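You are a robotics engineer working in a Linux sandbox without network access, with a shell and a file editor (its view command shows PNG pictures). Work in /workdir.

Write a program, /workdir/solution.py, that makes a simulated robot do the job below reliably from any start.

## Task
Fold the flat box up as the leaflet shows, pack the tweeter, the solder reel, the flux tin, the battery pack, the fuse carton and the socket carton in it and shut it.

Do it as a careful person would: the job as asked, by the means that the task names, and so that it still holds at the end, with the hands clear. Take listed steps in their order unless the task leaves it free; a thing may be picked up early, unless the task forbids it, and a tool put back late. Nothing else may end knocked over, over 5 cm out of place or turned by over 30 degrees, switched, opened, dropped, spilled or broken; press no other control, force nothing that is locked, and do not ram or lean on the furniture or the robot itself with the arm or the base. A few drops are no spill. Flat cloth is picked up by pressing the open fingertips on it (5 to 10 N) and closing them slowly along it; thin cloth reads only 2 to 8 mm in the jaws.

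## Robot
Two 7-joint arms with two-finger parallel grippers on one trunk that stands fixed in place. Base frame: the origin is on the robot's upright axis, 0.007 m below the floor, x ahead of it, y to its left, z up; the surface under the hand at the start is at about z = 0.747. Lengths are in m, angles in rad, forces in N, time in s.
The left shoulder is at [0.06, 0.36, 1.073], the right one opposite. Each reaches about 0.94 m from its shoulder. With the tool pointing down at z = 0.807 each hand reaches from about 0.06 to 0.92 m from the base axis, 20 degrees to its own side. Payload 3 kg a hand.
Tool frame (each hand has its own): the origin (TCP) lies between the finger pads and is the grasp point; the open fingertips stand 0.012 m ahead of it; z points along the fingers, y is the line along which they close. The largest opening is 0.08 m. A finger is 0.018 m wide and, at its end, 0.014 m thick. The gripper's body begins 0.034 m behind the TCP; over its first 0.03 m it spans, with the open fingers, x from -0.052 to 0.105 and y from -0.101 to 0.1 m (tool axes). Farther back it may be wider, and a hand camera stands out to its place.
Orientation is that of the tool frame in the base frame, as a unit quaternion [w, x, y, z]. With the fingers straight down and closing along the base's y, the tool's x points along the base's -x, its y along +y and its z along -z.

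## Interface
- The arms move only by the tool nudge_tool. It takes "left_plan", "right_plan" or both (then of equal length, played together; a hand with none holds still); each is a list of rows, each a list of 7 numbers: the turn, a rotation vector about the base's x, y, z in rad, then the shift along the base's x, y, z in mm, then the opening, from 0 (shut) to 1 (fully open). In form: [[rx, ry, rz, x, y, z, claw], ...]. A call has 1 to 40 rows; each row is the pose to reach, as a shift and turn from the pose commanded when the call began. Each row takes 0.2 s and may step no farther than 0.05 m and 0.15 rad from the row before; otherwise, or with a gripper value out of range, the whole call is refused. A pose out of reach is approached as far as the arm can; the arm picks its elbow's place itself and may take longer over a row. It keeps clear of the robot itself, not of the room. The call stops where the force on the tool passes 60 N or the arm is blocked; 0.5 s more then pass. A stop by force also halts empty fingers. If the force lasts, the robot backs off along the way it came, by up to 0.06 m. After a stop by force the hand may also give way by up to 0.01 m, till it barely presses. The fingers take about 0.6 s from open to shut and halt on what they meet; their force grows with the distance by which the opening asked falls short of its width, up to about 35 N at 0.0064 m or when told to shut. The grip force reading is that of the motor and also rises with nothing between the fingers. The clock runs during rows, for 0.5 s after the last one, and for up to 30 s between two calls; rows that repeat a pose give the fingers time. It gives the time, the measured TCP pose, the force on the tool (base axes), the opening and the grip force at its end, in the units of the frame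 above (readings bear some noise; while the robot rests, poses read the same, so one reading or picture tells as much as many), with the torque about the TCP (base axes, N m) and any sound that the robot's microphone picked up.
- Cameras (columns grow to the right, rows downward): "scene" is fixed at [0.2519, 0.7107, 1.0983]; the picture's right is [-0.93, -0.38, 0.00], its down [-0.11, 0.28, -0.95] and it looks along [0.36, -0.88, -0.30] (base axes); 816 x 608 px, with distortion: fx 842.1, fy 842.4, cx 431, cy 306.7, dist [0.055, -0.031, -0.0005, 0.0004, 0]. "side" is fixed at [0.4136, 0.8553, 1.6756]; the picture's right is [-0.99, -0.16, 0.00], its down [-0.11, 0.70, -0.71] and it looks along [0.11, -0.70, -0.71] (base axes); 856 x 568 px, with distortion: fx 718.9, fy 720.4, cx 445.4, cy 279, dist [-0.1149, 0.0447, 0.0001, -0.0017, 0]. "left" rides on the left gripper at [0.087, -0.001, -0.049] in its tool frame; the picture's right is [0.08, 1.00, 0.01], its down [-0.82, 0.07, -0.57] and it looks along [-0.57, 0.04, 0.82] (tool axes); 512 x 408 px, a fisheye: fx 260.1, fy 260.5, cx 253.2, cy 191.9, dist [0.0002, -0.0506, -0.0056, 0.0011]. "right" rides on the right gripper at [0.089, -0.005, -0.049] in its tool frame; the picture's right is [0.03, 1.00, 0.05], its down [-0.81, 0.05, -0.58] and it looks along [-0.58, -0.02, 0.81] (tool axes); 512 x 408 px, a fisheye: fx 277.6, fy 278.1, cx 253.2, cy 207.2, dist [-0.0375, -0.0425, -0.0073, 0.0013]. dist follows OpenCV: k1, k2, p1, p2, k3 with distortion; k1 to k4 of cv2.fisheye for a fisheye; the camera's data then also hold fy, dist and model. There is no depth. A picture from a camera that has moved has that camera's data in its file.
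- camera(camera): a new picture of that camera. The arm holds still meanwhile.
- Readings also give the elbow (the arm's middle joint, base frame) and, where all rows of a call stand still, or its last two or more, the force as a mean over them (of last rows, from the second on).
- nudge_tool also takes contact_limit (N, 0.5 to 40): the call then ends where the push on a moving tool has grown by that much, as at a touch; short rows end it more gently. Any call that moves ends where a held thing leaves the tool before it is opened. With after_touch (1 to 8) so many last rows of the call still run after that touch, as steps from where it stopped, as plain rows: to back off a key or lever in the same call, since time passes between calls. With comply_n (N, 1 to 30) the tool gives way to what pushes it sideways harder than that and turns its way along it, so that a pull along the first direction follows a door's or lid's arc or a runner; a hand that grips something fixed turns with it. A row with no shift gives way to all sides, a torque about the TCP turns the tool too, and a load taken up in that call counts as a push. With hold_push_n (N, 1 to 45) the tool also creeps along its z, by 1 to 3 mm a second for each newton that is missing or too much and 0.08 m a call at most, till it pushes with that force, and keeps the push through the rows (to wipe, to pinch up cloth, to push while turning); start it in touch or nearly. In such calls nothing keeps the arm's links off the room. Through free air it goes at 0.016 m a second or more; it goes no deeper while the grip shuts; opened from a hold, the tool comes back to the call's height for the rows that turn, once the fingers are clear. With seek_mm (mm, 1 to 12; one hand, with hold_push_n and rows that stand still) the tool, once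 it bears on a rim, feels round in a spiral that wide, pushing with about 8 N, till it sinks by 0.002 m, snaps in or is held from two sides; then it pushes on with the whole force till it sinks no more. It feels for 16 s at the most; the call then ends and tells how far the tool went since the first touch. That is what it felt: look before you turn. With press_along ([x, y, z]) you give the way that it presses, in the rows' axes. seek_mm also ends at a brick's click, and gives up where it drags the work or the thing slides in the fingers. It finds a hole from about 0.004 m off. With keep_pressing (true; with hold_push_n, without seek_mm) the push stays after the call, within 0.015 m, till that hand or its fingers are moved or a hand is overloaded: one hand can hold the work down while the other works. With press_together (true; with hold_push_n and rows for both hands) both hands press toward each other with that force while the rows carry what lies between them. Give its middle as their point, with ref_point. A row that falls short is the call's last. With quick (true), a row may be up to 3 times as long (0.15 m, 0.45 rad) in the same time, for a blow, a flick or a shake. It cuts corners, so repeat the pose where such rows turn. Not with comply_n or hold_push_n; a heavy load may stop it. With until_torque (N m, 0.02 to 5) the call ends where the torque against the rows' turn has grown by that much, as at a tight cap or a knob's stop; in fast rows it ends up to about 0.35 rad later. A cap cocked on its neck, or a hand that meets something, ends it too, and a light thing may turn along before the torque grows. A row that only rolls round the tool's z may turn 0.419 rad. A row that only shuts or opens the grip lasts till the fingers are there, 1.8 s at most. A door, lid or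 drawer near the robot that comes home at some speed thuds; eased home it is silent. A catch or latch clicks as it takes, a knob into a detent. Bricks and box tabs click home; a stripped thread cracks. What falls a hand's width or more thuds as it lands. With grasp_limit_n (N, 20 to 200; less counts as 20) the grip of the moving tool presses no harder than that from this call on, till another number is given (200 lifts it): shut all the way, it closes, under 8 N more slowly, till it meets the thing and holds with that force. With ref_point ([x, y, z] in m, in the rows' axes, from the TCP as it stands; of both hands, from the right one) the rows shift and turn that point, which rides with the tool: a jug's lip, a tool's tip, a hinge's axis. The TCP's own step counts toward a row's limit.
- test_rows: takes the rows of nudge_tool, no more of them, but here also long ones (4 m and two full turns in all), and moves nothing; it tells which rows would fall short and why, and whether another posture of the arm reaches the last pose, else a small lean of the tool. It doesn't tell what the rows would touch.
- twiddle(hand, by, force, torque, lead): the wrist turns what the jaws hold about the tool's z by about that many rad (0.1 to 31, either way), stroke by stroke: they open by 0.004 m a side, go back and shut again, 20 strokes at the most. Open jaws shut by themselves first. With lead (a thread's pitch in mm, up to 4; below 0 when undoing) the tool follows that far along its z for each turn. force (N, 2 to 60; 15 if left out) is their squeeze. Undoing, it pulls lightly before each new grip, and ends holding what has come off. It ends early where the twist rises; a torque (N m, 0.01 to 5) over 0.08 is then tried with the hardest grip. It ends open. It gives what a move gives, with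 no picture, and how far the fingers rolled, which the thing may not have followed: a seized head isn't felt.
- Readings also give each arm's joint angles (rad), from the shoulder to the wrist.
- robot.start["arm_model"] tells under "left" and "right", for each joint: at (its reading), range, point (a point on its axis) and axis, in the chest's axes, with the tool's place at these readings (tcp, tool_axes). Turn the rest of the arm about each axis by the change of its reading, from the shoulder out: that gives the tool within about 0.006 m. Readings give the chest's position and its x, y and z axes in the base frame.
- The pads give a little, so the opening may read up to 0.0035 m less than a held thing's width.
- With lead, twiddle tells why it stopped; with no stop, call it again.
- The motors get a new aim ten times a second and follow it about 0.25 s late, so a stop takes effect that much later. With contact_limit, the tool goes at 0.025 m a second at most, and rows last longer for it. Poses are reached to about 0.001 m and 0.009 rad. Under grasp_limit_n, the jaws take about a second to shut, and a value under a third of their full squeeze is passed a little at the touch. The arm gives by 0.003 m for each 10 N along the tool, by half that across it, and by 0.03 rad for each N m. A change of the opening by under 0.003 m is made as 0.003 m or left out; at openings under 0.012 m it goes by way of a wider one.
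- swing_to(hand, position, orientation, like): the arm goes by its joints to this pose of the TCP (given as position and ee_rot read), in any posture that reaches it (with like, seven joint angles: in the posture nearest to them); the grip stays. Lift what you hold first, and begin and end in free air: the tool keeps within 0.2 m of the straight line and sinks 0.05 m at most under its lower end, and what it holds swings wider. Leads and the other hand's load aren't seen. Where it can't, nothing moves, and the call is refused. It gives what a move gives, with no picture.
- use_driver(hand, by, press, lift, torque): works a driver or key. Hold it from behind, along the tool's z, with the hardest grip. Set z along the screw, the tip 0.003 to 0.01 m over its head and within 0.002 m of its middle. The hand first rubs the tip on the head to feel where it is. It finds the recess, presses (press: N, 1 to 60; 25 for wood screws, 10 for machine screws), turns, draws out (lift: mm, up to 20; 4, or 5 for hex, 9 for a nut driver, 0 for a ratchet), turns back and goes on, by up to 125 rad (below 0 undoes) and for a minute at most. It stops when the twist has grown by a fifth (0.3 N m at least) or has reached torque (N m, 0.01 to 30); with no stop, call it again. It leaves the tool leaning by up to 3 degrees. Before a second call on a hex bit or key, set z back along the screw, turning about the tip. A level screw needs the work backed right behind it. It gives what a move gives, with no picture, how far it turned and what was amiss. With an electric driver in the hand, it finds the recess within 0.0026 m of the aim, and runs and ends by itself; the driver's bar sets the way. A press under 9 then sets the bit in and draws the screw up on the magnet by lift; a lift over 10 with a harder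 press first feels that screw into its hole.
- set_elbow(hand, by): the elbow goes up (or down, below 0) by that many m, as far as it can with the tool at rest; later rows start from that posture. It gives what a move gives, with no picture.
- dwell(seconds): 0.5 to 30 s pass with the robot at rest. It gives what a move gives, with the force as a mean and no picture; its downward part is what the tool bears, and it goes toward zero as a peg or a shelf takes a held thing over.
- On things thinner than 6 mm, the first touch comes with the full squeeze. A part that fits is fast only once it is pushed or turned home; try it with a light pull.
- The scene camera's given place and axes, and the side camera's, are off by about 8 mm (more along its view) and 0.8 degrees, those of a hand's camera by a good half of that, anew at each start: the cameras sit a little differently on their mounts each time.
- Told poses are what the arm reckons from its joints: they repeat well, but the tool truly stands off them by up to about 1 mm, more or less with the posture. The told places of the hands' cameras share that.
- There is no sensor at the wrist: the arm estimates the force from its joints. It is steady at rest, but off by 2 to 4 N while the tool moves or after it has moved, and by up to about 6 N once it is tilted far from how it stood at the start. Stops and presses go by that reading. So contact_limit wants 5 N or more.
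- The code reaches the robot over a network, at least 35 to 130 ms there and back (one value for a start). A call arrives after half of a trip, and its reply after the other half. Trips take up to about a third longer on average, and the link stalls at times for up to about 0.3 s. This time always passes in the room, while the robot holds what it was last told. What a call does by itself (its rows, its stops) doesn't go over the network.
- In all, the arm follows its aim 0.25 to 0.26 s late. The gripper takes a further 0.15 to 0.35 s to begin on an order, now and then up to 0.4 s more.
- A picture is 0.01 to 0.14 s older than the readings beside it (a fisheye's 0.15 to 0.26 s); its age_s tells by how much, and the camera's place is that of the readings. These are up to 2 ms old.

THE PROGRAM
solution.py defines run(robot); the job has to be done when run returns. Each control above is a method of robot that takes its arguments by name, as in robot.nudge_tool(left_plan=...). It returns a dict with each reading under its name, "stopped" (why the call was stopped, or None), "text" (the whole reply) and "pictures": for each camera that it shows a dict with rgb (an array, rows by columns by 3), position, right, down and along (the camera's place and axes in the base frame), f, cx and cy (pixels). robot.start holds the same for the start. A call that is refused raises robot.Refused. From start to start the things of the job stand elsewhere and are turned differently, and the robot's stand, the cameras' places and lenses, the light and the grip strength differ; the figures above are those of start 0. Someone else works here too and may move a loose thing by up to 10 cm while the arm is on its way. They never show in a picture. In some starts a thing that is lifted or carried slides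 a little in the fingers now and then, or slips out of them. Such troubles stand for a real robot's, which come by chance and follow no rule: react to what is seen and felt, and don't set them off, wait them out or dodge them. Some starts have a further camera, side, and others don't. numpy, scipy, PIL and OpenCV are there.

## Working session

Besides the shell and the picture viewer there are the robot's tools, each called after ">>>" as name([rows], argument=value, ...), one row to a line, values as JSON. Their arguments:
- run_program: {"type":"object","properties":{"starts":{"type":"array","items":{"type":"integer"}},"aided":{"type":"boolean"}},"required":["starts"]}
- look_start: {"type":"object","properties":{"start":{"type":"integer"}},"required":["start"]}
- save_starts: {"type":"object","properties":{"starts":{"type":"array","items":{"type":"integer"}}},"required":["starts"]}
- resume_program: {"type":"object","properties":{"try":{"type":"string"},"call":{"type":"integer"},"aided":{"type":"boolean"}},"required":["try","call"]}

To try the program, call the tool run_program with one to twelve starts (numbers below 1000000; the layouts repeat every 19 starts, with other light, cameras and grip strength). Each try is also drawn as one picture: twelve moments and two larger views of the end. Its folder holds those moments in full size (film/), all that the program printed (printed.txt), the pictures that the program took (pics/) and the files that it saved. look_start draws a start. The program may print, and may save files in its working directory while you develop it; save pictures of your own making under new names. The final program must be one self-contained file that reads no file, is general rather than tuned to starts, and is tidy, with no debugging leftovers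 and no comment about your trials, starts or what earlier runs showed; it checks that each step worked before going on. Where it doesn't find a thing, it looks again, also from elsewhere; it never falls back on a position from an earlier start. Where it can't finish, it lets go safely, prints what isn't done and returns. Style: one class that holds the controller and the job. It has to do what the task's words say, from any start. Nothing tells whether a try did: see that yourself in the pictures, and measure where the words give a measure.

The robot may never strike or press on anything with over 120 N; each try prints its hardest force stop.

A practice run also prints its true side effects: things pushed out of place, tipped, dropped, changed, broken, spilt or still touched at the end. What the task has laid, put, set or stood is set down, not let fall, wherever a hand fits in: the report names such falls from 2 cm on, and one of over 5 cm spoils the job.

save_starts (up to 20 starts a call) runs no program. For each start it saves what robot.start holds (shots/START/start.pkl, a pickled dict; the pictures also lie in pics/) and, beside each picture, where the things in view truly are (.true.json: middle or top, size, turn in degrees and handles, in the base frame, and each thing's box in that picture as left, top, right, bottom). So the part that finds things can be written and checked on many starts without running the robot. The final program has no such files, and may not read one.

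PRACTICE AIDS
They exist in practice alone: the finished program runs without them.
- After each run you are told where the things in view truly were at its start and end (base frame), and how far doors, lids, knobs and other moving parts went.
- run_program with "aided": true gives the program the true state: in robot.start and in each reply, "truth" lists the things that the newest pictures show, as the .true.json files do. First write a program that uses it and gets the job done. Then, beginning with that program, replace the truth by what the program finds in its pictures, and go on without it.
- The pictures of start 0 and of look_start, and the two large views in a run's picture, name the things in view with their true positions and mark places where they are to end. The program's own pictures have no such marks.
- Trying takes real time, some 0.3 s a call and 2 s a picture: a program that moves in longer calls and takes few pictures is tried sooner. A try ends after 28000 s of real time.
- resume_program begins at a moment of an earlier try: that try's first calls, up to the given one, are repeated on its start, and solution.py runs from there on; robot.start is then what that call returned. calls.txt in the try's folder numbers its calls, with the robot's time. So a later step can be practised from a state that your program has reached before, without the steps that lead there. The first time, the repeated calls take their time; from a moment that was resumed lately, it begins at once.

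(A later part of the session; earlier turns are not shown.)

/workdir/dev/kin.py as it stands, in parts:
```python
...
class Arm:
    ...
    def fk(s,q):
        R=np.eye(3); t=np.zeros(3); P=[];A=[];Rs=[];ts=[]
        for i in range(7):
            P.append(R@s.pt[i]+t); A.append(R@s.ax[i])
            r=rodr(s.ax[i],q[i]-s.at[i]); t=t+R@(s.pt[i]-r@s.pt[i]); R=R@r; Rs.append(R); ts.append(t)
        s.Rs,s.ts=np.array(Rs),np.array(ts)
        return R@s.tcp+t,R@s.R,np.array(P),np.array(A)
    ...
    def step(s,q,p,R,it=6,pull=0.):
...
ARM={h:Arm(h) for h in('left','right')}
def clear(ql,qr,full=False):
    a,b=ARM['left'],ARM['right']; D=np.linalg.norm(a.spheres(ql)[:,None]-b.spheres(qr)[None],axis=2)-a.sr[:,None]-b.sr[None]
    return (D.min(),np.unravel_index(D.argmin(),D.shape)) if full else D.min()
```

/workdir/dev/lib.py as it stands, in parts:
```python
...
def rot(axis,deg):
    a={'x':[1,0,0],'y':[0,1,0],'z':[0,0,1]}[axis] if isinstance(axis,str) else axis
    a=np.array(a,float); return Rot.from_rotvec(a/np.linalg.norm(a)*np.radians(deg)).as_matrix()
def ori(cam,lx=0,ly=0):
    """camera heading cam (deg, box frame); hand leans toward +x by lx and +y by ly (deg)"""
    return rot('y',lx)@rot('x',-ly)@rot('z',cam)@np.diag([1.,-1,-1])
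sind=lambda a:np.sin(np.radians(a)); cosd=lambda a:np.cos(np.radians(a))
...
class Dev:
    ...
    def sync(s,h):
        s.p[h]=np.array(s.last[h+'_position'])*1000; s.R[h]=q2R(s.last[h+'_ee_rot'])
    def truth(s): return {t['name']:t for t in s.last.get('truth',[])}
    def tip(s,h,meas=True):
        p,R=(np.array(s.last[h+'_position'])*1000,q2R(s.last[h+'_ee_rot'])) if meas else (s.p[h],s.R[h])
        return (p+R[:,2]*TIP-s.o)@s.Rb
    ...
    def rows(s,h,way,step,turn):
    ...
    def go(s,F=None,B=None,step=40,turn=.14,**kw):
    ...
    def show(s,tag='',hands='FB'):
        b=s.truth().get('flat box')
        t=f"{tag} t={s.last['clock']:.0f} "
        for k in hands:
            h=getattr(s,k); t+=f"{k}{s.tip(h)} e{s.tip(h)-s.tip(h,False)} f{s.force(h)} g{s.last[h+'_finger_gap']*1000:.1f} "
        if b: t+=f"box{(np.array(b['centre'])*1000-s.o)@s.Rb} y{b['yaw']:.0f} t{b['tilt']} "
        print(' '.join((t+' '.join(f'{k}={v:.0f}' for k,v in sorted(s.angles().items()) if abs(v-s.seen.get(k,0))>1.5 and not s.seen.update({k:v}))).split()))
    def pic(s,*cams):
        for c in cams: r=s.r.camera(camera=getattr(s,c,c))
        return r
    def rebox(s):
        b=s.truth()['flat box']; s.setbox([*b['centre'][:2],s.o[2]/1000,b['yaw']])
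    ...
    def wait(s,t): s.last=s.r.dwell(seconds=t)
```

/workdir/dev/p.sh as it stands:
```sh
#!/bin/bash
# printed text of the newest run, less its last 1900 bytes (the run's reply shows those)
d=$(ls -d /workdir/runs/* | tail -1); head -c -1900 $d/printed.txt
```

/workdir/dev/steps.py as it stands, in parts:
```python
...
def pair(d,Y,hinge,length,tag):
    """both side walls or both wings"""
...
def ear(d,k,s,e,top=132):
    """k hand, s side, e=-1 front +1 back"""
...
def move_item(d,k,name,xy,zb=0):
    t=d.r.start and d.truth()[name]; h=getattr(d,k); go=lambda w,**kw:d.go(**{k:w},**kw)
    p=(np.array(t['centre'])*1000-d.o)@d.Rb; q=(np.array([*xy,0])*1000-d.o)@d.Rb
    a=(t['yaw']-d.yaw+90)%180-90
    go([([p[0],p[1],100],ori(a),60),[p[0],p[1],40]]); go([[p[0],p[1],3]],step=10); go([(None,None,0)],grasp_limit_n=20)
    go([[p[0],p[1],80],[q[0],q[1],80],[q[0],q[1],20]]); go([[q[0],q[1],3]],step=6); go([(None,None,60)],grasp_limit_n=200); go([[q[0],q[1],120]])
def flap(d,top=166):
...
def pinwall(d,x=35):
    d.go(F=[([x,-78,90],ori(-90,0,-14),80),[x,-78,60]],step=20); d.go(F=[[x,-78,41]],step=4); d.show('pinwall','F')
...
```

>>> resume_program(try="036_start3", call=136, aided=true)

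```text
start 3: the program ran to its end; ended at 422 s after 48 calls; force stops 0; side effects: none; picture: runs/038_start3/film.png
truly, at the start (base frame, m): flat box middle [0.514, 0.082, 0.746], turned 175.0 degrees; tweeter middle [0.592, 0.393, 0.756], turned -35.0 degrees; flat box inside top [0.514, 0.08, 0.748], turned 175.0 degrees; solder reel middle [0.49, 0.442, 0.755], turned 116.0 degrees; flux tin middle [0.684, -0.208, 0.753], turned 71.0 degrees; battery pack middle [0.442, 0.356, 0.753], turned 163.0 degrees; fuse carton middle [0.537, -0.282, 0.754], turned 49.0 degrees; socket carton middle [0.517, -0.361, 0.755], turned 120.0 degrees; flat box left lid wing middle [0.605, -0.133, 0.746], turned to 0.0 degrees (shut 90.0, open 0.0); flat box lid flap middle [0.488, -0.215, 0.746], turned to 0.0 degrees (shut 90.0, open 0.0); flat box lid middle [0.496, -0.121, 0.746], turned to 0.0 degrees (shut 90.0, open 0.0); flat box inner wall middle [0.528, 0.237, 0.746], turned to 0.0 degrees (shut 90.0, open 0.0); flat box right front ear middle [0.405, 0.199, 0.746], turned to -0.0 degrees (shut 90.0, open 0.0); flat box wall top middle [0.526, 0.211, 0.746], turned to -0.0 degrees (shut 90.0, open 0.0); flat box left back ear middle [0.624, -0.032, 0.746], turned to 0.0 degrees (shut 90.0, open 0.0); flat box front wall middle [0.524, 0.186, 0.746], turned to -0.0 degrees (shut 90.0, open 0.0)
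truly, at the end (base frame, m): flat box middle [0.496, 0.069, 0.746], turned -174.0 degrees; tweeter middle [0.499, 0.034, 0.759], turned -34.0 degrees; flat box inside top [0.497, 0.067, 0.748], turned -174.0 degrees; solder reel middle [0.45, 0.03, 0.758], turned 117.0 degrees; flux tin middle [0.549, 0.043, 0.756], turned 71.0 degrees; battery pack middle [0.494, 0.09, 0.756], turned -174.0 degrees; fuse carton middle [0.552, 0.099, 0.757], turned 5.0 degrees; socket carton middle [0.438, 0.089, 0.758], turned -175.0 degrees; flat box lid flap middle [0.518, -0.143, 0.89], turned to 96.4 degrees (shut 90.0, open 0.0); flat box lid middle [0.514, -0.105, 0.824], turned to 14.5 degrees (shut 90.0, open 0.0); flat box right lid wing middle [0.42, -0.104, 0.838], turned to 84.8 degrees (shut 90.0, open 0.0); flat box left lid wing middle [0.603, -0.085, 0.838], turned to 93.7 degrees (shut 90.0, open 0.0); flat box wall top middle [0.488, 0.147, 0.792], turned to 80.0 degrees (shut 90.0, open 0.0); flat box front wall middle [0.488, 0.15, 0.769], turned to 89.4 degrees (shut 90.0, open 0.0); flat box inner wall middle [0.489, 0.143, 0.77], turned to 98.9 degrees (shut 90.0, open 0.0); flat box left front ear middle [0.557, 0.153, 0.77], turned to 89.6 degrees (shut 90.0, open 0.0)
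truly, parts that move: flat box left lid wing turns from 90 (shut) to 0 (open) degrees: 0 at the start, 0 to 93.8 on the way, 93.7 at the end; flat box lid flap turns from 90 (shut) to 0 (open) degrees: 0 at the start, 0 to 111.5 on the way, 96.4 at the end; flat box lid turns from 90 (shut) to 0 (open) degrees: 0 at the start, 0 to 34.8 on the way, 14.5 at the end; flat box inner wall turns from 90 (shut) to 0 (open) degrees: 0 at the start, 0 to 99.2 on the way, 98.9 at the end; flat box right front ear turns from 90 (shut) to 0 (open) degrees: -0 at the start, -0 to -0 on the way, -0 at the end; flat box wall top turns from 90 (shut) to 0 (open) degrees: -0 at the start, -0 to 80 on the way, 80 at the end; flat box left back ear turns from 90 (shut) to 0 (open) degrees: 0 at the start, 0 to 156.7 on the way, 85.3 at the end; flat box front wall turns from 90 (shut) to 0 (open) degrees: -0 at the start, -0 to 90.6 on the way, 89.4 at the end
battery pack t=330 F[ 1.8 -20.8 3.1] e[ 1.8 1.2 -5.9] f[ 3.7 -2.5 8.9] g29.6 box[-1. 0.1 1. ] y-175 t0 BW=32 FW=89 IW=99 LBE=91 LS=89 RBE=89 RS=89 WT=80
tweeter t=346 F[ 1.2 35.4 3.3] e[ 1.2 1.4 -5.7] f[ 1.8 -0.1 6.9] g39.3 box[-1. 0.1 1. ] y-175 t0
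solder reel t=363 F[51. 35.4 3.2] e[ 1. 1.4 -5.8] f[2.1 0.9 5.5] g39.3 box[-1. 0.1 1. ] y-175 t0 FLAP=96 RBE=84
   ~ clearance [ 19.3 215.7]
fuse carton t=382 B[-57.4 -22.3 8.8] e[-0.4 -0.3 -0.2] f[-1.1 -0.5 -0.2] g31.2 box[1.3 2.9 1. ] y-174 t0
   ~ clearance [ 19.3 215.7]
   ~ clearance [ 19.3 215.7]
socket carton t=400 B[ 57. -22.1 9. ] e[ 0. -0.1 0. ] f[-0.7 -0.4 -2. ] g29.5 box[1.3 2.9 1. ] y-174 t0
   ~ clearance [ 19.3 215.7]
flux tin t=416 B[-50.2 33.9 8.9] e[-0.2 -0.1 -0.1] f[-0.7 -0.2 -2.5] g37.8 box[1.3 2.9 1. ] y-174 t0
```

```bash
cd /workdir; tail -2 runs/038_start3/calls.txt; cat > solution.py <<'E'
import sys; sys.path.insert(0,'/workdir/dev')
from steps import *
def run(robot):
    d=Dev(robot); pinwall(d)
    def W(y,z,ly=0):
        R=ori(0,0,ly); return (np.array([0,y,z])-R@np.array([0,53.5,0.]),R,80)
    def C(u,r=130,ly=0):
        b=min(90,u*.62 if u<100 else 62+(u-100)*.35)
        return W(81.5+45*cosd(b)+r*cosd(u)+1.5*sind(u),1.5+45*sind(b)+r*sind(u)-1.5*cosd(u),ly)
    d.go(B=[W(270,200),W(270,115),W(225,115)],step=20)
    d.go(B=[W(81.5+194*cosd(u),194*sind(u)-22) for u in(50,60,70,80)],step=12); d.show('80','B')
    d.go(B=[C(u) for u in(100,110,120)],step=12); d.show('120','B')
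    d.go(F=[[35,-80,60],[35,-130,70],[60,-260,100]],step=15); d.show('free','B')
    for u in(135,150,160,165,170,175,178,180,182):
        d.go(B=[C(u)],step=6); d.show(f'{u}','B')
        if u==160: d.pic('scene')
    d.wait(5)
    d.go(B=[d.tip(d.B)+[0,0,40]],step=4); d.show('rel','B')
    d.pic('scene')
E
```

```text
183 422.3 s nudge_tool
184 422.3 s camera
```

>>> resume_program(try="038_start3", call=183, aided=true)

```text
start 3: the program ran to its end; ended at 457 s after 19 calls; force stops 0; side effects: spares lid is still touched; picture: runs/039_start3/film.png
truly, at the start (base frame, m): flat box middle [0.514, 0.082, 0.746], turned 175.0 degrees; tweeter middle [0.592, 0.393, 0.756], turned -35.0 degrees; flat box inside top [0.514, 0.08, 0.748], turned 175.0 degrees; solder reel middle [0.49, 0.442, 0.755], turned 116.0 degrees; flux tin middle [0.684, -0.208, 0.753], turned 71.0 degrees; battery pack middle [0.442, 0.356, 0.753], turned 163.0 degrees; fuse carton middle [0.537, -0.282, 0.754], turned 49.0 degrees; socket carton middle [0.517, -0.361, 0.755], turned 120.0 degrees; flat box left lid wing middle [0.605, -0.133, 0.746], turned to 0.0 degrees (shut 90.0, open 0.0); flat box lid flap middle [0.488, -0.215, 0.746], turned to 0.0 degrees (shut 90.0, open 0.0); flat box lid middle [0.496, -0.121, 0.746], turned to 0.0 degrees (shut 90.0, open 0.0); flat box inner wall middle [0.528, 0.237, 0.746], turned to 0.0 degrees (shut 90.0, open 0.0); flat box right front ear middle [0.405, 0.199, 0.746], turned to -0.0 degrees (shut 90.0, open 0.0); flat box wall top middle [0.526, 0.211, 0.746], turned to -0.0 degrees (shut 90.0, open 0.0); flat box left back ear middle [0.624, -0.032, 0.746], turned to 0.0 degrees (shut 90.0,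 open 0.0); flat box front wall middle [0.524, 0.186, 0.746], turned to -0.0 degrees (shut 90.0, open 0.0)
truly, at the end (base frame, m): flat box middle [0.496, 0.077, 0.746], turned -174.0 degrees; tweeter middle [0.499, 0.043, 0.759], turned -34.0 degrees; flat box inside top [0.497, 0.076, 0.748], turned -174.0 degrees; solder reel middle [0.45, 0.038, 0.758], turned 117.0 degrees; flux tin middle [0.55, 0.051, 0.756], turned 67.0 degrees; battery pack middle [0.494, 0.098, 0.756], turned -174.0 degrees; fuse carton middle [0.552, 0.107, 0.757], turned 6.0 degrees; socket carton middle [0.438, 0.097, 0.758], turned -175.0 degrees; flat box lid middle [0.498, 0.066, 0.814], turned to 77.3 degrees (shut 90.0, open 0.0); flat box lid flap middle [0.49, 0.142, 0.819], turned to 96.0 degrees (shut 90.0, open 0.0); flat box left lid wing middle [0.587, 0.083, 0.799], turned to 93.7 degrees (shut 90.0, open 0.0); flat box back wall middle [0.505, -0.005, 0.769], turned to 85.3 degrees (shut 90.0, open 0.0); flat box right lid wing middle [0.404, 0.063, 0.799], turned to 87.1 degrees (shut 90.0, open 0.0); flat box wall top middle [0.488, 0.156, 0.792], turned to 80.1 degrees (shut 90.0, open 0.0); flat box inner wall middle [0.488, 0.152, 0.77], turned to 98.9 degrees (shut 90.0, open 0.0); flat box front wall middle [0.488, 0.159, 0.769], turned to 89.4 degrees (shut 90.0, open 0.0)
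truly, parts that move: flat box left lid wing turns from 90 (shut) to 0 (open) degrees: 0 at the start, 0 to 93.7 on the way, 93.7 at the end; flat box lid flap turns from 90 (shut) to 0 (open) degrees: 0 at the start, 0 to 96.5 on the way, 96 at the end; flat box lid turns from 90 (shut) to 0 (open) degrees: 0 at the start, 0 to 90.3 on the way, 77.3 at the end; flat box inner wall turns from 90 (shut) to 0 (open) degrees: 0 at the start, 0 to 99 on the way, 98.9 at the end; flat box right front ear turns from 90 (shut) to 0 (open) degrees: -0 at the start, -0 to -0 on the way, -0 at the end; flat box wall top turns from 90 (shut) to 0 (open) degrees: -0 at the start, -0 to 80.1 on the way, 80.1 at the end; flat box left back ear turns from 90 (shut) to 0 (open) degrees: 0 at the start, 0 to 91 on the way, 90.1 at the end; flat box front wall turns from 90 (shut) to 0 (open) degrees: -0 at the start, -0 to 90.6 on the way, 89.4 at the end
pinwall t=427 F[ 35.4 -77.9 48.7] e[0.4 0.1 7.7] f[ 7.1 -2.4 23.6] g80.0 box[0. 0. 1.] y-174 t0 BW=31 FLAP=96 FW=90 IW=99 LBE=85 LS=89 RBE=83 RS=89 WT=80
80 t=432 B[ -0.4 167.9 170.9] e[-0.4 -0.7 1.8] f[-3.3 1.1 1.1] g79.6 box[-1. 0.1 1. ] y-174 t0 LID=39 LW=94 RW=85
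120 t=434 B[ -0.5 87.8 157.6] e[-0.5 0.4 0.8] f[-1.2 -0.2 0.6] g79.6 box[-1. 0.1 1. ] y-174 t0 BW=80 LID=37
free t=438 B[ -0.9 88.2 157.3] e[-0.9 0.8 0.5] f[-0.7 -0.5 -0.4] g79.6 box[-1. 0.1 1. ] y-174 t0 LBE=89 LID=35 RBE=89
135 t=440 B[ -0.5 56.1 138.3] e[-0.5 -0.2 0.5] f[0.4 1.8 0.2] g79.6 box[-1.3 -2.9 1. ] y-174 t0 BW=91 LID=40
150 t=441 B[ -0.2 30.8 112.4] e[-0.2 -0.5 0.4] f[-0.3 0.9 -1.2] g79.6 box[-0.6 -6. 1. ] y-174 t0 LID=56
160 t=443 B[-0.2 19. 92.3] e[-0.2 0.1 0.3] f[-1.9 0.7 -1.1] g79.6 box[-0.7 -7. 1. ] y-174 t0 LID=68 RW=87
165 t=444 B[-0.5 13.8 81.8] e[-0.5 -0.2 0.4] f[-0.6 1.9 -0.2] g79.6 box[-0.8 -8. 1. ] y-174 t0 LID=73
170 t=445 B[-0.2 10. 70.8] e[-0.2 0. 0.3] f[-0.7 0.8 0.1] g79.6 box[-0.8 -8. 1. ] y-174 t0 LID=78
175 t=446 B[-0.2 6.7 60.5] e[-0.2 -0.3 1.2] f[-1.3 -1.1 0.2] g79.6 box[-0.8 -8. 1. ] y-174 t0 LID=84
178 t=447 B[-0.8 5.1 53. ] e[-0.8 -0.5 0.5] f[-1.1 -0.9 0.3] g79.6 box[-0.8 -8. 1. ] y-174 t0 LID=87
180 t=448 B[-0.9 4.9 48.7] e[-0.9 -0.1 0.7] f[-1.8 -2.1 1.2] g79.6 box[-0.8 -8. 1. ] y-174 t0 LID=89
182 t=448 B[-0.8 4.7 47. ] e[-0.8 -0.3 3.5] f[ 0.8 -0.3 6.4] g79.8 box[-0.8 -8. 1. ] y-174 t0
rel t=457 B[-1.4 4.7 87.3] e[-0.5 0.1 0.5] f[-2. -0.7 -1.3] g79.6 box[-0.8 -8. 1. ] y-174 t0 BW=85 LID=77
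```

```bash
cd /workdir
ls runs/039_start3; cat > dev/drift.py <<'E'
import sys,json; sys.path.insert(0,'/workdir/dev')
from kin import *
np.set_printoptions(precision=2,suppress=True,linewidth=200)
def swivel(h,q):
    P=ARM[h].fk(np.array(q))[2]; a=P[4]-P[0]; a/=np.linalg.norm(a); e=P[3]-P[0]; u=np.array([0,0,1.])-a*a[2]; u/=np.linalg.norm(u)
    return np.degrees(np.arctan2(e@np.cross(u,a),e@u))
if __name__=='__main__':
  for f in sys.argv[1:]:
    for l in open(f):
        t,q0,q1,a=json.loads(l); o=f'{t:.0f} clr {clear(np.array(q1[0]),np.array(q1[1]))*1000:.0f}'; big=0
        for i,h in enumerate(('left','right')):
            if h+'_plan' not in a: continue
            A=ARM[h]; q=np.array(q0[i]); p,R,_,_=A.fk(q)
            for r in a[h+'_plan']: q,e=A.step(q,p+np.array(r[3:6])/1000,Rot.from_rotvec(r[:3]).as_matrix()@R)
            s=[swivel(h,x) for x in(q0[i],q,q1[i])]; big=max(big,np.ptp(s))
            o+=f' {h[0]} {s[0]:.0f} pred {s[1]:.0f} got {s[2]:.0f} {np.array(q1[i])}'
        if big>1.5: print(o)
E
python dev/drift.py runs/038_start3/joints.txt runs/039_start3/joints.txt
```

```text
calls.txt
film
film.png
joints.txt
pics
printed.txt
solution.py
317 clr 294 l -2 pred 3 got 2 [ 0.7  -0.14 -0.24  2.63  0.34  0.55 -1.3 ] r 0 pred -0 got -0 [ 0.26 -0.04 -0.04  2.44 -0.    0.74  0.13]
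320 clr 312 l 2 pred -12 got -12 [ 0.41  0.69 -0.32  1.9   0.36  0.61 -0.43]
328 clr 182 l -13 pred -7 got -6 [ 0.84  0.42 -0.26  2.34  0.27  0.41  0.44]
334 clr 160 l -6 pred -1 got -1 [ 0.88  0.03 -0.36  2.38  0.02  0.74  0.59]
336 clr 381 l -1 pred -12 got -12 [ 0.4   0.53 -0.42  2.24  0.47  0.46 -0.3 ]
344 clr 136 l -11 pred -7 got -7 [ 0.9   0.49 -0.24  2.22  0.25  0.46  0.55]
350 clr 104 l -6 pred -3 got -2 [ 0.93  0.12 -0.33  2.27  0.05  0.76  0.65]
354 clr 428 l -2 pred -11 got -10 [ 0.4   0.37 -0.48  2.55  0.59  0.3  -0.53]
361 clr 143 l -9 pred -7 got -5 [ 0.96  0.42 -0.23  2.35  0.24  0.39  0.62]
367 clr 113 l -5 pred -0 got -0 [ 0.99  0.02 -0.32  2.4   0.01  0.73  0.75]
369 clr 368 l -0 pred 8 got 8 [ 0.69 -0.24 -0.62  2.64 -0.21  0.7   0.33]
372 clr 467 r -0 pred 2 got 2 [ 0.11  0.51 -0.05  2.16  0.04  0.47 -0.83]
380 clr 78 r 1 pred -3 got -3 [ 0.69  0.73  0.07  1.7  -0.07  0.71  0.7 ]
389 clr 498 r -3 pred 2 got 2 [ 0.28  0.17 -0.22  2.82  0.23  0.17  0.88]
398 clr 77 r 1 pred 2 got -1 [ 0.84  0.54  0.03  2.07 -0.03  0.54  0.81]
407 clr 389 r -1 pred 5 got 5 [ 0.36  0.69 -0.13  1.83  0.14  0.64  0.07]
414 clr 118 r 5 pred 1 got 1 [ 0.72  0.64 -0.04  1.87  0.04  0.63  0.58]
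425 clr 215 l 8 pred -7 got -7 [ 1.03  0.28 -0.46  2.55  1.06  0.35 -1.87]
429 clr 176 r -0 pred 2 got 2 [ 0.47  0.17 -0.15  2.44  0.06  0.53  0.17]
438 clr 188 l -8 pred 6 got 5 [ 0.81 -0.13 -0.74  2.88  0.47  0.34 -1.84]
```

```bash
cd /workdir
cat >> dev/steps.py <<'E'
def back2(d):
    def W(y,z,ly=0,lx=0,yaw=0,g=80):
        R=rot('z',yaw)@ori(0,lx,ly); return (np.array([-30,y,z])-R@np.array([0,13.5+g/2,0.]),R,g)
    go=lambda way,**kw:d.go(B=[W(*w) for w in way],**kw)
    go([(328,80),(328,10)]); Y=313.5
    go([(328,-1),(Y,-1),(Y,2)],step=4); d.show('pre','B')
    for k in range(2): go([(Y+1,2,0,0,10),(Y+1,2,0,12,10),(Y,2,0,12,0),(Y+1,2,0,12,-10),(Y+1,2,0,-12,-10),(Y,2,0,-12,0),(Y+1,2,0,-12,10),(Y+1,2,0,0,10),(Y,2)]); d.show('cycle','B')
    def A(u,h,pre=0,ly=0):
        c=237.5-13*(u/125)**2; return (81.5+c*cosd(u)-pre,c*sind(u)-h,ly)
    go([A(u,8,4) for u in(5,10,15,20,25,30)],step=10); d.show('30','B')
    go([A(40,12,2),A(50,15),A(60,18),A(75,20),A(90,20)],step=12); d.show('90','B')
    Q=lambda u,r,ly=0:(81.5+r*cosd(u),r*sind(u),ly)
    go([Q(105,205,6),Q(120,200,12)],step=12); d.show('120','B')
    go([Q(128,197,15)],step=8); d.show('128','B')
    go([Q(105,205,6),Q(85,210),Q(62,215),(180,255)],step=20); d.show('rest','')
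    R=lambda u,r:(81.5+r*cosd(u)-107,3+r*sind(u))
    go([(10,255),R(80,212)]+[R(u,r) for u,r in((65,208),(50,200),(35,192),(20,190),(8,190),(2,190))],step=20); go([(164.5,1)],step=4); d.show('flat','B')
    d.wait(4); go([R(15,190),R(35,190)],step=20); d.show('flat rel','')
def wings(d):
    Y=214;hinge=92;length=38;E=130
    def W(s,x,z,a=0,ly=0,yaw=0):
        R=rot('z',-s*yaw)@ori(-90*s,-a*s,ly); return (np.array([s*x,Y,z])-R@np.array([0,53.5,0.]),R,80)
    def both(way,**kw): d.go(F=[W(1,*w) for w in way],B=[W(-1,*w) for w in way],**kw)
    d.go(F=[([195,0,120],ori(-90),80)],B=[([-195,250,150],ori(90),80)]); d.rebox()
    Z=d.truth()['flat box left lid wing']['centre'][2]*1000-d.o[2]; print('wing z',Z)
    both([(E+8,100),(E+8,Z-8)])
    both([(E-4,Z-8)],step=4); d.show('sq')
    def arc(*rows,**kw):
        f=lambda s,t,n,a:W(s,hinge+length*cosd(t)-n*.41,Z+length*sind(t)-9+(.09*n if s>0 else -.12*n),a)
        d.go(F=[f(1,*r) for r in rows],B=[f(-1,*r) for r in rows],**kw); d.show(f'arc{rows[-1][0]}','F')
    arc((0,11,15),(14,32,15),step=2)
    arc((25,25,12),step=2); arc((35,18,8),step=2); arc((45,14,4),(60,11,0),step=2)
    z=length*.58
    both([(hinge+8,Z+z),(hinge-7,Z+z)],step=4); d.show('in')
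    d.wait(2)
    both([(hinge+10,Z+z+4),(hinge+30,Z+z+4)],step=6); both([(hinge+30,120)]); d.show('wings','')
E
cat > solution.py <<'E'
import sys; sys.path.insert(0,'/workdir/dev')
from steps import *
def run(robot):
    d=Dev(robot); d.last['truth']=d.last['truth']+robot.camera(camera='side')['truth']
    d.go(F=[[0,-100,120]],B=[[0,200,120]])
    d.last=dict(d.last,truth=robot.camera(camera='side')['truth'])
    move_item(d,'B','fuse carton',(.62,-.33)); move_item(d,'B','socket carton',(.42,-.36))
    d.go(B=[([100,200,100],ori(90,0,10),0)])
    d.rebox(); pinwall(d)
    ear(d,'B',1,1,148); ear(d,'B',-1,1,146)
    d.go(B=[[-50,200,90]])
    back2(d)
    d.go(F=[[35,-78,100]]); d.pic('scene')
    wings(d)
    d.go(F=[[195,0,120]]); d.pic('scene')
E
```

```text
(no output)
```

>>> resume_program(try="030_start3", call=6, aided=true)

```text
start 3: the program ran to its end; ended at 147 s after 57 calls; force stops 0; side effects: none; picture: runs/040_start3/film.png
truly, at the start (base frame, m): flat box middle [0.514, 0.082, 0.746], turned 175.0 degrees; tweeter middle [0.592, 0.393, 0.756], turned -35.0 degrees; flat box inside top [0.514, 0.08, 0.748], turned 175.0 degrees; solder reel middle [0.49, 0.442, 0.755], turned 116.0 degrees; flux tin middle [0.684, -0.208, 0.753], turned 71.0 degrees; battery pack middle [0.442, 0.356, 0.753], turned 163.0 degrees; fuse carton middle [0.537, -0.282, 0.754], turned 49.0 degrees; socket carton middle [0.517, -0.361, 0.755], turned 120.0 degrees; flat box left lid wing middle [0.605, -0.133, 0.746], turned to 0.0 degrees (shut 90.0, open 0.0); flat box lid flap middle [0.488, -0.215, 0.746], turned to 0.0 degrees (shut 90.0, open 0.0); flat box lid middle [0.496, -0.121, 0.746], turned to 0.0 degrees (shut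 90.0, open 0.0); flat box inner wall middle [0.528, 0.237, 0.746], turned to 0.0 degrees (shut 90.0, open 0.0); flat box right front ear middle [0.405, 0.199, 0.746], turned to -0.0 degrees (shut 90.0, open 0.0); flat box wall top middle [0.526, 0.211, 0.746], turned to -0.0 degrees (shut 90.0, open 0.0); flat box left back ear middle [0.624, -0.032, 0.746], turned to 0.0 degrees (shut 90.0, open 0.0); flat box front wall middle [0.524, 0.186, 0.746], turned to -0.0 degrees (shut 90.0, open 0.0)
truly, at the end (base frame, m): flat box middle [0.508, 0.091, 0.746], turned 173.0 degrees; tweeter middle [0.592, 0.393, 0.756], turned -35.0 degrees; flat box inside top [0.508, 0.09, 0.748], turned 173.0 degrees; solder reel middle [0.49, 0.442, 0.755], turned 116.0 degrees; flux tin middle [0.684, -0.208, 0.753], turned 71.0 degrees; battery pack middle [0.678, 0.294, 0.753], turned 171.0 degrees; fuse carton middle [0.62, -0.331, 0.754], turned 49.0 degrees; socket carton middle [0.42, -0.36, 0.755], turned 120.0 degrees; flat box right side middle [0.39, 0.106, 0.746], turned to 0.0 degrees (shut 90.0, open 0.0); flat box left lid wing middle [0.59, -0.127, 0.747], turned to 0.4 degrees (shut 90.0, open 0.0); flat box right back ear middle [0.377, 0.003, 0.746], turned to 0.0 degrees (shut 90.0, open 0.0); flat box left back ear middle [0.613, -0.026, 0.746], turned to 0.0 degrees (shut 90.0, open 0.0); flat box right front ear middle [0.403, 0.212, 0.746], turned to 0.0 degrees (shut 90.0, open 0.0); leaflet middle [0.857, -0.012, 0.878], turned -84.0 degrees; flat box lid middle [0.482, -0.11, 0.746], turned to 0.0 degrees (shut 90.0, open 0.0); flat box back wall middle [0.495, -0.012, 0.746], turned to -0.0 degrees (shut 90.0, open 0.0)
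truly, parts that move: flat box left lid wing turns from 90 (shut) to 0 (open) degrees: 0 at the start, 0 to 1.2 on the way, 0.4 at the end; flat box lid flap turns from 90 (shut) to 0 (open) degrees: 0 at the start, 0 to 0 on the way, 0 at the end; flat box lid turns from 90 (shut) to 0 (open) degrees: 0 at the start, -0.1 to 0 on the way, 0 at the end; flat box inner wall turns from 90 (shut) to 0 (open) degrees: 0 at the start, 0 to 0 on the way, 0 at the end; flat box right front ear turns from 90 (shut) to 0 (open) degrees: -0 at the start, -0 to -0 on the way, 0 at the end; flat box wall top turns from 90 (shut) to 0 (open) degrees: -0 at the start, -0 to -0 on the way, 0 at the end; flat box left back ear turns from 90 (shut) to 0 (open) degrees: 0 at the start, 0 to 0 on the way, 0 at the end; flat box front wall turns from 90 (shut) to 0 (open) degrees: -0 at the start, -0 to -0 on the way, 0 at the end
pinwall t=49 F[ 36.4 -78.5 37.1] e[ 1.4 -0.5 -3.9] f[ 2.2 0.5 -0.1] g79.4 box[0. 0. 1.] y175 t0
-> t=61 box[0. 0. 1.] y175 t0
-> t=74 box[0. 0. 1.] y175 t0
pre t=81 B[-29.6 366.6 2.1] e[ 0.4 -0.4 0.1] f[ 0.3 -1.2 -0.6] g80.0 box[ 0.4 -5. 1. ] y175 t0
cycle t=86 B[-29.5 367.4 2.6] e[0.5 0.4 0.6] f[-0.8 -1.2 -1.3] g80.0 box[ 0.5 -6. 1. ] y175 t0
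cycle t=90 B[-30. 367. 2.6] e[ 0. -0. 0.6] f[ 0.6 -1.6 -2. ] g80.0 box[ 0.5 -6. 1. ] y175 t0
30 t=94 B[-30.1 336.3 110.7] e[-0.1 0.2 0.3] f[-0.5 -0.3 -1.9] g80.0 box[ 0.5 -6. 1. ] y175 t0
90 t=99 B[-29.6 134.9 211.1] e[ 0.4 -0.1 0.3] f[-0. 0.1 -1.1] g80.0 box[ 0.5 -6. 1. ] y175 t0
120 t=102 B[-30.1 34.7 162.5] e[-0.1 0.8 0.4] f[-0.3 -1.8 -1.3] g80.0 box[ 0.5 -6. 1. ] y175 t0
128 t=103 B[-30.1 12.6 141.8] e[-0.1 0.7 0.4] f[ 0.2 -2.5 -1.8] g80.0 box[ 0.5 -6. 1. ] y175 t0
rest t=107 box[ 0.5 -6. 1. ] y175 t0
flat t=114 B[-30.3 218.5 2.8] e[-0.3 0.5 1.8] f[ 1.3 -1.5 3.2] g80.0 box[ 0.5 -6. 1. ] y175 t0
flat rel t=121 box[ 0.5 -6. 1. ] y175 t0
wing z 1.0
sq t=130 F[182.9 215.5 -0.9] e[3.4 1.5 6.1] f[14.1 -5.9 25.7] g78.5 B[-183.3 214.1 -0.2] e[-3.8 0.1 6.8] f[-8.2 0.8 9.1] g79.0 box[0. 0. 1.] y175 t0
arc14 t=134 F[179.6 215.4 14.5] e[12.2 1.4 -3.4] f[25.6 -1.4 6.8] g77.0 box[2. 0.2 1. ] y175 t0
arc25 t=135 F[169.4 213.6 17.6] e[ 0.8 -0.4 -3.9] f[2.3 0.8 0.1] g79.4 box[ 6.2 -2.5 1. ] y173 t0
arc35 t=136 F[169.5 214.4 19.6] e[ 0.8 0.4 -3.2] f[ 1.6 0.6 -0.8] g79.4 box[ 6.2 -2.5 1. ] y173 t0
arc60 t=137 F[161.2 213.7 22.6] e[ 1.2 -0.3 -3.3] f[ 2. -0.6 -1. ] g79.4 box[ 6.2 -2.5 1. ] y173 t0
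in t=139 F[139.9 214.3 19.1] e[ 1.4 0.3 -3.9] f[ 2.9 -0.1 -1.4] g79.4 B[-138.8 213.3 23.6] e[-0.3 -0.7 0.6] f[-0.7 -1.4 -1.3] g80.0 box[ 6.2 -2.5 1. ] y173 t0
wings t=145 box[ 6.2 -2.5 1. ] y173 t0
```

```bash
cd /workdir; dev/p.sh; python dev/drift.py runs/040_start3/joints.txt | cut -c1-150
```

```text
29 clr 352 r -3 pred 2 got 2 [ 0.1   0.32 -0.09  2.52  0.08  0.3   0.99]
40 clr 359 r 1 pred -2 got -2 [ 0.17 -0.15 -0.18  2.85 -0.08  0.43  1.1 ]
44 clr 183 r -2 pred 1 got 0 [ 0.78  0.05 -0.11  2.72  0.5   0.29 -1.28]
47 clr 178 l 0 pred 7 got 8 [-0.04  0.32  0.44  2.52  0.38  0.28 -1.65]
51 clr 103 r 0 pred -2 got -2 [ 0.8   0.38  0.08  2.53  0.7   0.11 -1.29]
55 clr 44 r -2 pred 2 got 1 [ 0.88  0.52 -0.05  2.25  0.52  0.27 -1.13]
64 clr 166 r 2 pred 5 got 5 [ 0.61  0.71 -0.12  1.86  0.47  0.52 -1.37]
79 clr 303 r 3 pred 11 got 11 [ 0.69  0.47 -0.44  2.47  0.68  0.31 -0.28]
86 clr 284 r 11 pred 14 got 14 [ 0.77  0.52 -0.48  2.44  0.8   0.32 -0.33]
94 clr 263 r 14 pred 10 got 10 [ 1.16  0.23 -0.89  2.5   0.36  0.52  0.05]
102 clr 42 r 11 pred 15 got 15 [ 1.28  0.46 -0.64  2.    0.65  0.72  0.32]
107 clr 179 r 15 pred -4 got -4 [ 1.35 -0.09 -0.92  2.29 -0.09  0.9   0.57]
113 clr 167 r -4 pred 16 got 18 [ 1.07  0.61 -0.54  2.26  0.74  0.45  0.02]
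121 clr 138 r 18 pred 16 got 15 [ 1.27  0.39 -0.75  2.27  0.45  0.63  0.28]
122 clr 150 l 9 pred 5 got 5 [-0.07  0.19  0.47  2.54  0.4   0.38 -1.63]
125 clr 236 l 5 pred -5 got -5 [ 0.18 -0.14  0.65  2.83  0.2   0.44 -1.  ] r 15 pred 13 got 14 [ 0.69  0.55 -0.46  1.8   0.31  0.87 -1.41]
129 clr 98 l -5 pred 15 got 13 [ 0.62  0.61  0.4   2.22 -0.65  0.41 -0.09] r 14 pred 15 got 16 [ 0.66  0.87 -0.36  1.69  0.44  0.67 -1.41]
134 clr 24 l 13 pred 23 got 24 [ 0.34  0.72  0.66  2.09 -0.36  0.68 -0.45] r 15 pred 16 got 16 [ 0.78  0.77 -0.38  1.97  0.46  0.23 -1.39]
135 clr 29 l 24 pred 23 got 22 [ 0.36  0.69  0.63  2.11 -0.4   0.64 -0.41] r 16 pred 15 got 15 [ 0.77  0.75 -0.38  1.96  0.45  0.33 -1.4 ]
136 clr 41 l 22 pred 20 got 20 [ 0.41  0.65  0.59  2.15 -0.45  0.57 -0.34] r 15 pred 15 got 15 [ 0.74  0.75 -0.37  1.91  0.44  0.43 -1.4 ]
137 clr 65 l 20 pred 15 got 15 [ 0.51  0.6   0.48  2.18 -0.58  0.5  -0.21] r 15 pred 14 got 15 [ 0.73  0.75 -0.38  1.84  0.45  0.64 -1.41]
145 clr 57 l 15 pred 13 got 13 [ 0.39  0.36  0.67  2.26 -0.37  0.63 -0.33] r 15 pred 14 got 14 [ 0.76  0.59 -0.45  1.82  0.35  0.81 -1.36]
146 clr 207 l 13 pred -6 got -6 [ 0.15 -0.16  0.69  2.84  0.25  0.44 -1.05]
```

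```bash
cd /workdir; tail -4 runs/030_start3/calls.txt
```

```text
59 122.5 s nudge_tool
60 123.8 s nudge_tool
61 123.8 s camera
62 123.9 s camera
```

>>> resume_program(try="030_start3", call=60, aided=true)

```text
start 3: the program ran to its end; ended at 262 s after 57 calls; force stops 0; side effects: none; picture: runs/041_start3/film.png
truly, at the start (base frame, m): flat box middle [0.514, 0.082, 0.746], turned 175.0 degrees; tweeter middle [0.592, 0.393, 0.756], turned -35.0 degrees; flat box inside top [0.514, 0.08, 0.748], turned 175.0 degrees; solder reel middle [0.49, 0.442, 0.755], turned 116.0 degrees; flux tin middle [0.684, -0.208, 0.753], turned 71.0 degrees; battery pack middle [0.442, 0.356, 0.753], turned 163.0 degrees; fuse carton middle [0.537, -0.282, 0.754], turned 49.0 degrees; socket carton middle [0.517, -0.361, 0.755], turned 120.0 degrees; flat box left lid wing middle [0.605, -0.133, 0.746], turned to 0.0 degrees (shut 90.0, open 0.0); flat box lid flap middle [0.488, -0.215, 0.746], turned to 0.0 degrees (shut 90.0, open 0.0); flat box lid middle [0.496, -0.121, 0.746], turned to 0.0 degrees (shut 90.0, open 0.0); flat box inner wall middle [0.528, 0.237, 0.746], turned to 0.0 degrees (shut 90.0, open 0.0); flat box right front ear middle [0.405, 0.199, 0.746], turned to -0.0 degrees (shut 90.0, open 0.0); flat box wall top middle [0.526, 0.211, 0.746], turned to -0.0 degrees (shut 90.0, open 0.0); flat box left back ear middle [0.624, -0.032, 0.746], turned to 0.0 degrees (shut 90.0, open 0.0); flat box front wall middle [0.524, 0.186, 0.746], turned to -0.0 degrees (shut 90.0, open 0.0)
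truly, at the end (base frame, m): flat box middle [0.425, 0.074, 0.746], turned -180.0 degrees; tweeter middle [0.592, 0.393, 0.756], turned -35.0 degrees; flat box inside top [0.425, 0.072, 0.748], turned -180.0 degrees; solder reel middle [0.49, 0.442, 0.755], turned 116.0 degrees; flux tin middle [0.684, -0.208, 0.753], turned 71.0 degrees; battery pack middle [0.681, 0.3, 0.753], turned 163.0 degrees; fuse carton middle [0.62, -0.33, 0.754], turned 49.0 degrees; socket carton middle [0.42, -0.36, 0.755], turned 120.0 degrees; flat box right side middle [0.328, 0.073, 0.769], turned to 88.8 degrees (shut 90.0, open 0.0); flat box left lid wing middle [0.534, -0.129, 0.773], turned to 17.4 degrees (shut 90.0, open 0.0); flat box right back ear middle [0.354, -0.005, 0.769], turned to 89.8 degrees (shut 90.0, open 0.0); flat box right front ear middle [0.356, 0.152, 0.77], turned to 89.6 degrees (shut 90.0, open 0.0); flat box wall top middle [0.425, 0.152, 0.792], turned to 80.1 degrees (shut 90.0, open 0.0); flat box inner wall middle [0.425, 0.148, 0.77], turned to 98.9 degrees (shut 90.0, open 0.0); flat box front wall middle [0.425, 0.155, 0.769], turned to 89.4 degrees (shut 90.0, open 0.0); flat box back wall middle [0.425, -0.031, 0.748], turned to 4.5 degrees (shut 90.0, open 0.0)
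truly, parts that move: flat box left lid wing turns from 90 (shut) to 0 (open) degrees: 0 at the start, 0 to 37.8 on the way, 17.4 at the end; flat box lid flap turns from 90 (shut) to 0 (open) degrees: 0 at the start, 0 to 2.2 on the way, 1.3 at the end; flat box lid turns from 90 (shut) to 0 (open) degrees: 0 at the start, 0 to 103.8 on the way, 8.5 at the end; flat box inner wall turns from 90 (shut) to 0 (open) degrees: 0 at the start, 0 to 109.2 on the way, 98.9 at the end; flat box right front ear turns from 90 (shut) to 0 (open) degrees: -0 at the start, -1.3 to 138.3 on the way, 89.6 at the end; flat box wall top turns from 90 (shut) to 0 (open) degrees: -0 at the start, -0 to 97.2 on the way, 80.1 at the end; flat box left back ear turns from 90 (shut) to 0 (open) degrees: 0 at the start, -7.4 to 150.6 on the way, 86.3 at the end; flat box front wall turns from 90 (shut) to 0 (open) degrees: -0 at the start, -0 to 94.4 on the way, 89.4 at the end
   ~ elbow [0.2978, -0.4101, 1.291]
   ~ elbow [0.307, -0.41, 1.2808]
   ~ elbow [0.307, -0.41, 1.2808]
   ~ elbow [0.2411, -0.4001, 1.342]
pinwall t=160 F[ 35.1 -77.3 48.9] e[0.1 0.7 7.9] f[ 7.4 -2.8 22.8] g80.0 box[0. 0. 1.] y-180 t0 FW=90 IW=99 LFE=90 RFE=90 RS=89 WT=80
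-> t=172 box[-1. 0. 1.] y-180 t0 RBE=90
-> t=185 box[-1. 0. 1.] y-180 t0 LBE=86
pre t=194 B[-30.5 369.7 1.4] e[-0.5 2.7 -0.6] f[-2.9 9.9 -0.1] g79.0 box[-1. 0. 1.] y-180 t0 LS=89
cycle t=198 B[-30.3 368.1 1.4] e[-0.3 1.1 -0.6] f[-1.7 4.2 -1.7] g79.4 box[-2. -2. 1.] y-180 t0
cycle t=202 B[-30. 367.6 1.5] e[ 0. 0.6 -0.5] f[-2.6 2.4 -1. ] g79.6 box[-2. -2. 1.] y-180 t0
30 t=206 B[-29.7 335.8 110.3] e[ 0.3 -0.3 -0.1] f[ 0.2 -1.5 -1.6] g80.0 box[-2. -2. 2.] y-180 t0 FLAP=2
90 t=212 B[-30.1 134.8 210.9] e[-0.1 -0.2 0.1] f[-1.5 0.3 -1.6] g80.0 box[-2. -2. 2.] y-180 t0 LID=61
120 t=215 B[-29.7 33.9 162.5] e[0.3 0.1 0.4] f[ 0.2 -0.5 -1. ] g80.0 box[-2. -2. 1.] y-180 t0 LID=92
128 t=217 B[-29.8 12. 141.4] e[0.2 0.1 0. ] f[-0. -1.7 0.3] g80.0 box[-2. -2. 1.] y-180 t0 LID=104
rest t=222 box[-2. -2. 1.] y-180 t0
flat t=229 B[-29.5 218.4 2.8] e[0.5 0.4 1.8] f[-0.7 -1. 4.1] g80.0 box[-2. -2. 1.] y-180 t0 LID=0
flat rel t=235 box[-2. -2. 1.] y-180 t0 LID=7
   ~ elbow [0.286, -0.3902, 1.307]
wing z 18.0
sq t=246 F[182.4 215.2 8.9] e[ 2.9 1.2 -1.1] f[9.5 0.3 0.7] g79.2 B[-182.2 214.9 11.1] e[-2.7 0.9 1.1] f[-7.5 -1. -1.6] g79.2 box[-1. 0. 3.] y180 t1 BW=3
arc14 t=249 F[181. 214.7 32.2] e[13.6 0.7 -2.7] f[26.5 0.4 1.9] g77.5 box[0. 3. 7.] y180 t4 LID=10 LW=20 RW=18
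arc25 t=250 F[170.7 214.2 37.5] e[ 2.2 0.2 -1. ] f[5.7 0.3 0.4] g79.4 box[ 5. -1. 9.] y-180 t4 LID=2 LW=38 RW=62
arc35 t=251 F[170.5 214.5 39.3] e[ 1.8 0.5 -0.5] f[ 6.3 -1.5 -0.3] g79.6 box[5. 1. 7.] y180 t3 LW=36 RW=64
arc60 t=253 F[161.5 214.7 42. ] e[ 1.5 0.7 -0.9] f[ 7. 1.2 -0.1] g79.6 box[14. 2. 9.] y-180 t4 LW=33 RW=92
in t=255 F[138.8 214.3 39.6] e[ 0.3 0.3 -0.4] f[ 2.7 0.1 -0.4] g80.0 B[-138.4 214.2 40.1] e[0.1 0.2 0.1] f[-0.4 -1.2 -0.9] g80.0 box[43. -3. 2.] y-180 t0 LID=8 LW=17 RW=69
wings t=260 box[43. -3. 1.] y-180 t0
```

```bash
cd /workdir; dev/p.sh
```

```text
   ~ elbow [0.2978, -0.4101, 1.291]
   ~ elbow [0.307, -0.41, 1.2808]
   ~ elbow [0.307, -0.41, 1.2808]
   ~ elbow [0.2411, -0.4001, 1.342]
pinwall t=160 F[ 35.1 -77.3 48.9] e[0
```

```bash
cd /workdir
cat >> dev/steps.py <<'E'
def squeeze(d,Y,hinge,L,Z=None,over=True):
    E=hinge+L
    def W(s,x,z,a=0,ly=0,yaw=0):
        R=rot('z',-s*yaw)@ori(-90*s,-a*s,ly); return (np.array([s*x,Y,z])-R@np.array([0,53.5,0.]),R,80)
    def two(way,**kw): d.go(F=[W(1,*f) for f,b in way],B=[W(-1,*b) for f,b in way],**kw)
    both=lambda way,**kw:two([(w,w) for w in way],**kw)
    X=E-4.5
    if Z is None:
        both([(E+8,60),(E+8,10)]); both([(E+8,-.5),(X,-.5),(X,4)],step=4)
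        both([(X+1,4,0,0,10),(X+1,4,0,12,10),(X,4,0,12,0),(X+1,4,0,12,-10),(X+1,4,0,-12,-10),(X,4,0,-12,0),(X+1,4,0,-12,10),(X+1,4,0,0,10),(X,4)]*2)
    else:
        both([(E+8,100),(E+8,Z-9)]); both([(X,Z-9),(X,2)],step=4)
    d.show('sq')
    A=lambda t,n,a:(hinge+L*cosd(t)-n*.41,max(2,L*sind(t)-8),a)
    both([A(0,11,15),A(14,30,15),A(20,27,15)],step=2); d.show('20')
    for w in((28,22,15),(36,18,13),(46,14,8),(60,10,0)):
        two([(A(*w),A(14,w[1],15))],step=3); d.show(f'a{w[0]}','F')
    z=L*.58; S=lambda n:(hinge+1.5-n*.41,3,-8)
    two([((hinge-4,z),A(14,8,15)),(S(8),A(14,8,15))],step=4); d.show('stop')
    for w in((14,27,15),(20,25,15),(28,21,15),(36,17,13),(46,13,8),(60,10,0)):
        two([(S(w[1]),A(*w))],step=3); d.show(f'b{w[0]}','B')
    two([(S(6),(hinge+8,z))],step=4)
    both([(hinge-z-3,z,-6) if over else (hinge-7,z)],step=4); d.show('in')
    d.wait(4 if over else 1)
    both([(hinge+10,z+4),(hinge+30,z+4)],step=6); both([(hinge+30,120)]); d.show('done','')
def flap2(d):
    def W(y,z,ly=0,lx=0,yaw=0,g=80):
        R=rot('z',yaw)@ori(0,lx,ly); return (np.array([0,y,z])-R@np.array([0,13.5+g/2,0.]),R,g)
    go=lambda way,**kw:d.go(B=[W(*w) for w in way],**kw)
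    go([(328,120)])
    d.go(F=[([0,150,120],ori(-90,0,-12),80),[0,150,24]],step=25); d.go(F=[[0,150,-9]],step=5); d.rebox()
    Y=312
    go([(328,10)]); go([(328,-1),(Y,-1),(Y,2)],step=4); d.show('pre')
    go([(Y+1,2,0,0,10),(Y+1,2,0,12,10),(Y,2,0,12,0),(Y+1,2,0,12,-10),(Y+1,2,0,-12,-10),(Y,2,0,-12,0),(Y+1,2,0,-12,10),(Y+1,2,0,0,10),(Y,2)]); d.show('cycle')
    go([(279.6+39.4*cosd(u)-7,max(2,39.4*sind(u)-6)) for u in(14,20,31,45,63,90)],step=3); d.show('90','B'); d.wait(2)
    go([(285,33),(315,33),(315,80)],step=8); d.go(F=[[0,148,20],[0,130,90]],step=15); d.show('flap','')
E
cat > solution.py <<'E'
import sys; sys.path.insert(0,'/workdir/dev')
from steps import *
def run(robot):
    d=Dev(robot)
    pinwall(d)
    ear(d,'B',1,1,157); ear(d,'B',-1,1,157)
    d.go(B=[[-50,200,90]])
    back2(d)
    d.go(F=[[35,-78,100]])
    d.go(F=[([195,0,120],ori(-90),80)],B=[([-195,250,150],ori(90),80)]); d.rebox()
    Z=d.truth()['flat box left lid wing']['centre'][2]*1000-d.o[2]; print('wing z',Z)
    squeeze(d,214,92,38,Z,False); d.rebox()
    flap2(d)
    d.pic('scene')
E
grep -n -B3 -A1 " 160\." runs/041_start3/calls.txt
```

```text
(no output)
```

```bash
cd /workdir; sed -n 72,80p runs/041_start3/calls.txt
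```

```text
72 141.9 s nudge_tool
73 144.5 s nudge_tool
74 147.2 s nudge_tool
75 148.4 s nudge_tool
76 149.5 s nudge_tool
77 150.7 s nudge_tool
78 155.0 s nudge_tool
79 158.4 s nudge_tool
80 159.9 s nudge_tool
```

```bash
cd /workdir; python - <<'E'
s=open('solution.py').read()
s=s.replace("""    pinwall(d)
""","""    print(d.last['right_elbow'],d.last['right_joint angles'])
    d.last=robot.set_elbow(hand='right',by=.1); print(d.last['clock'],d.last['right_elbow'],d.last['right_joint angles'],d.last['text'][-200:]); d.sync('right')
    pinwall(d)
""")
open('solution.py','w').write(s)
E
```

```text
(no output)
```

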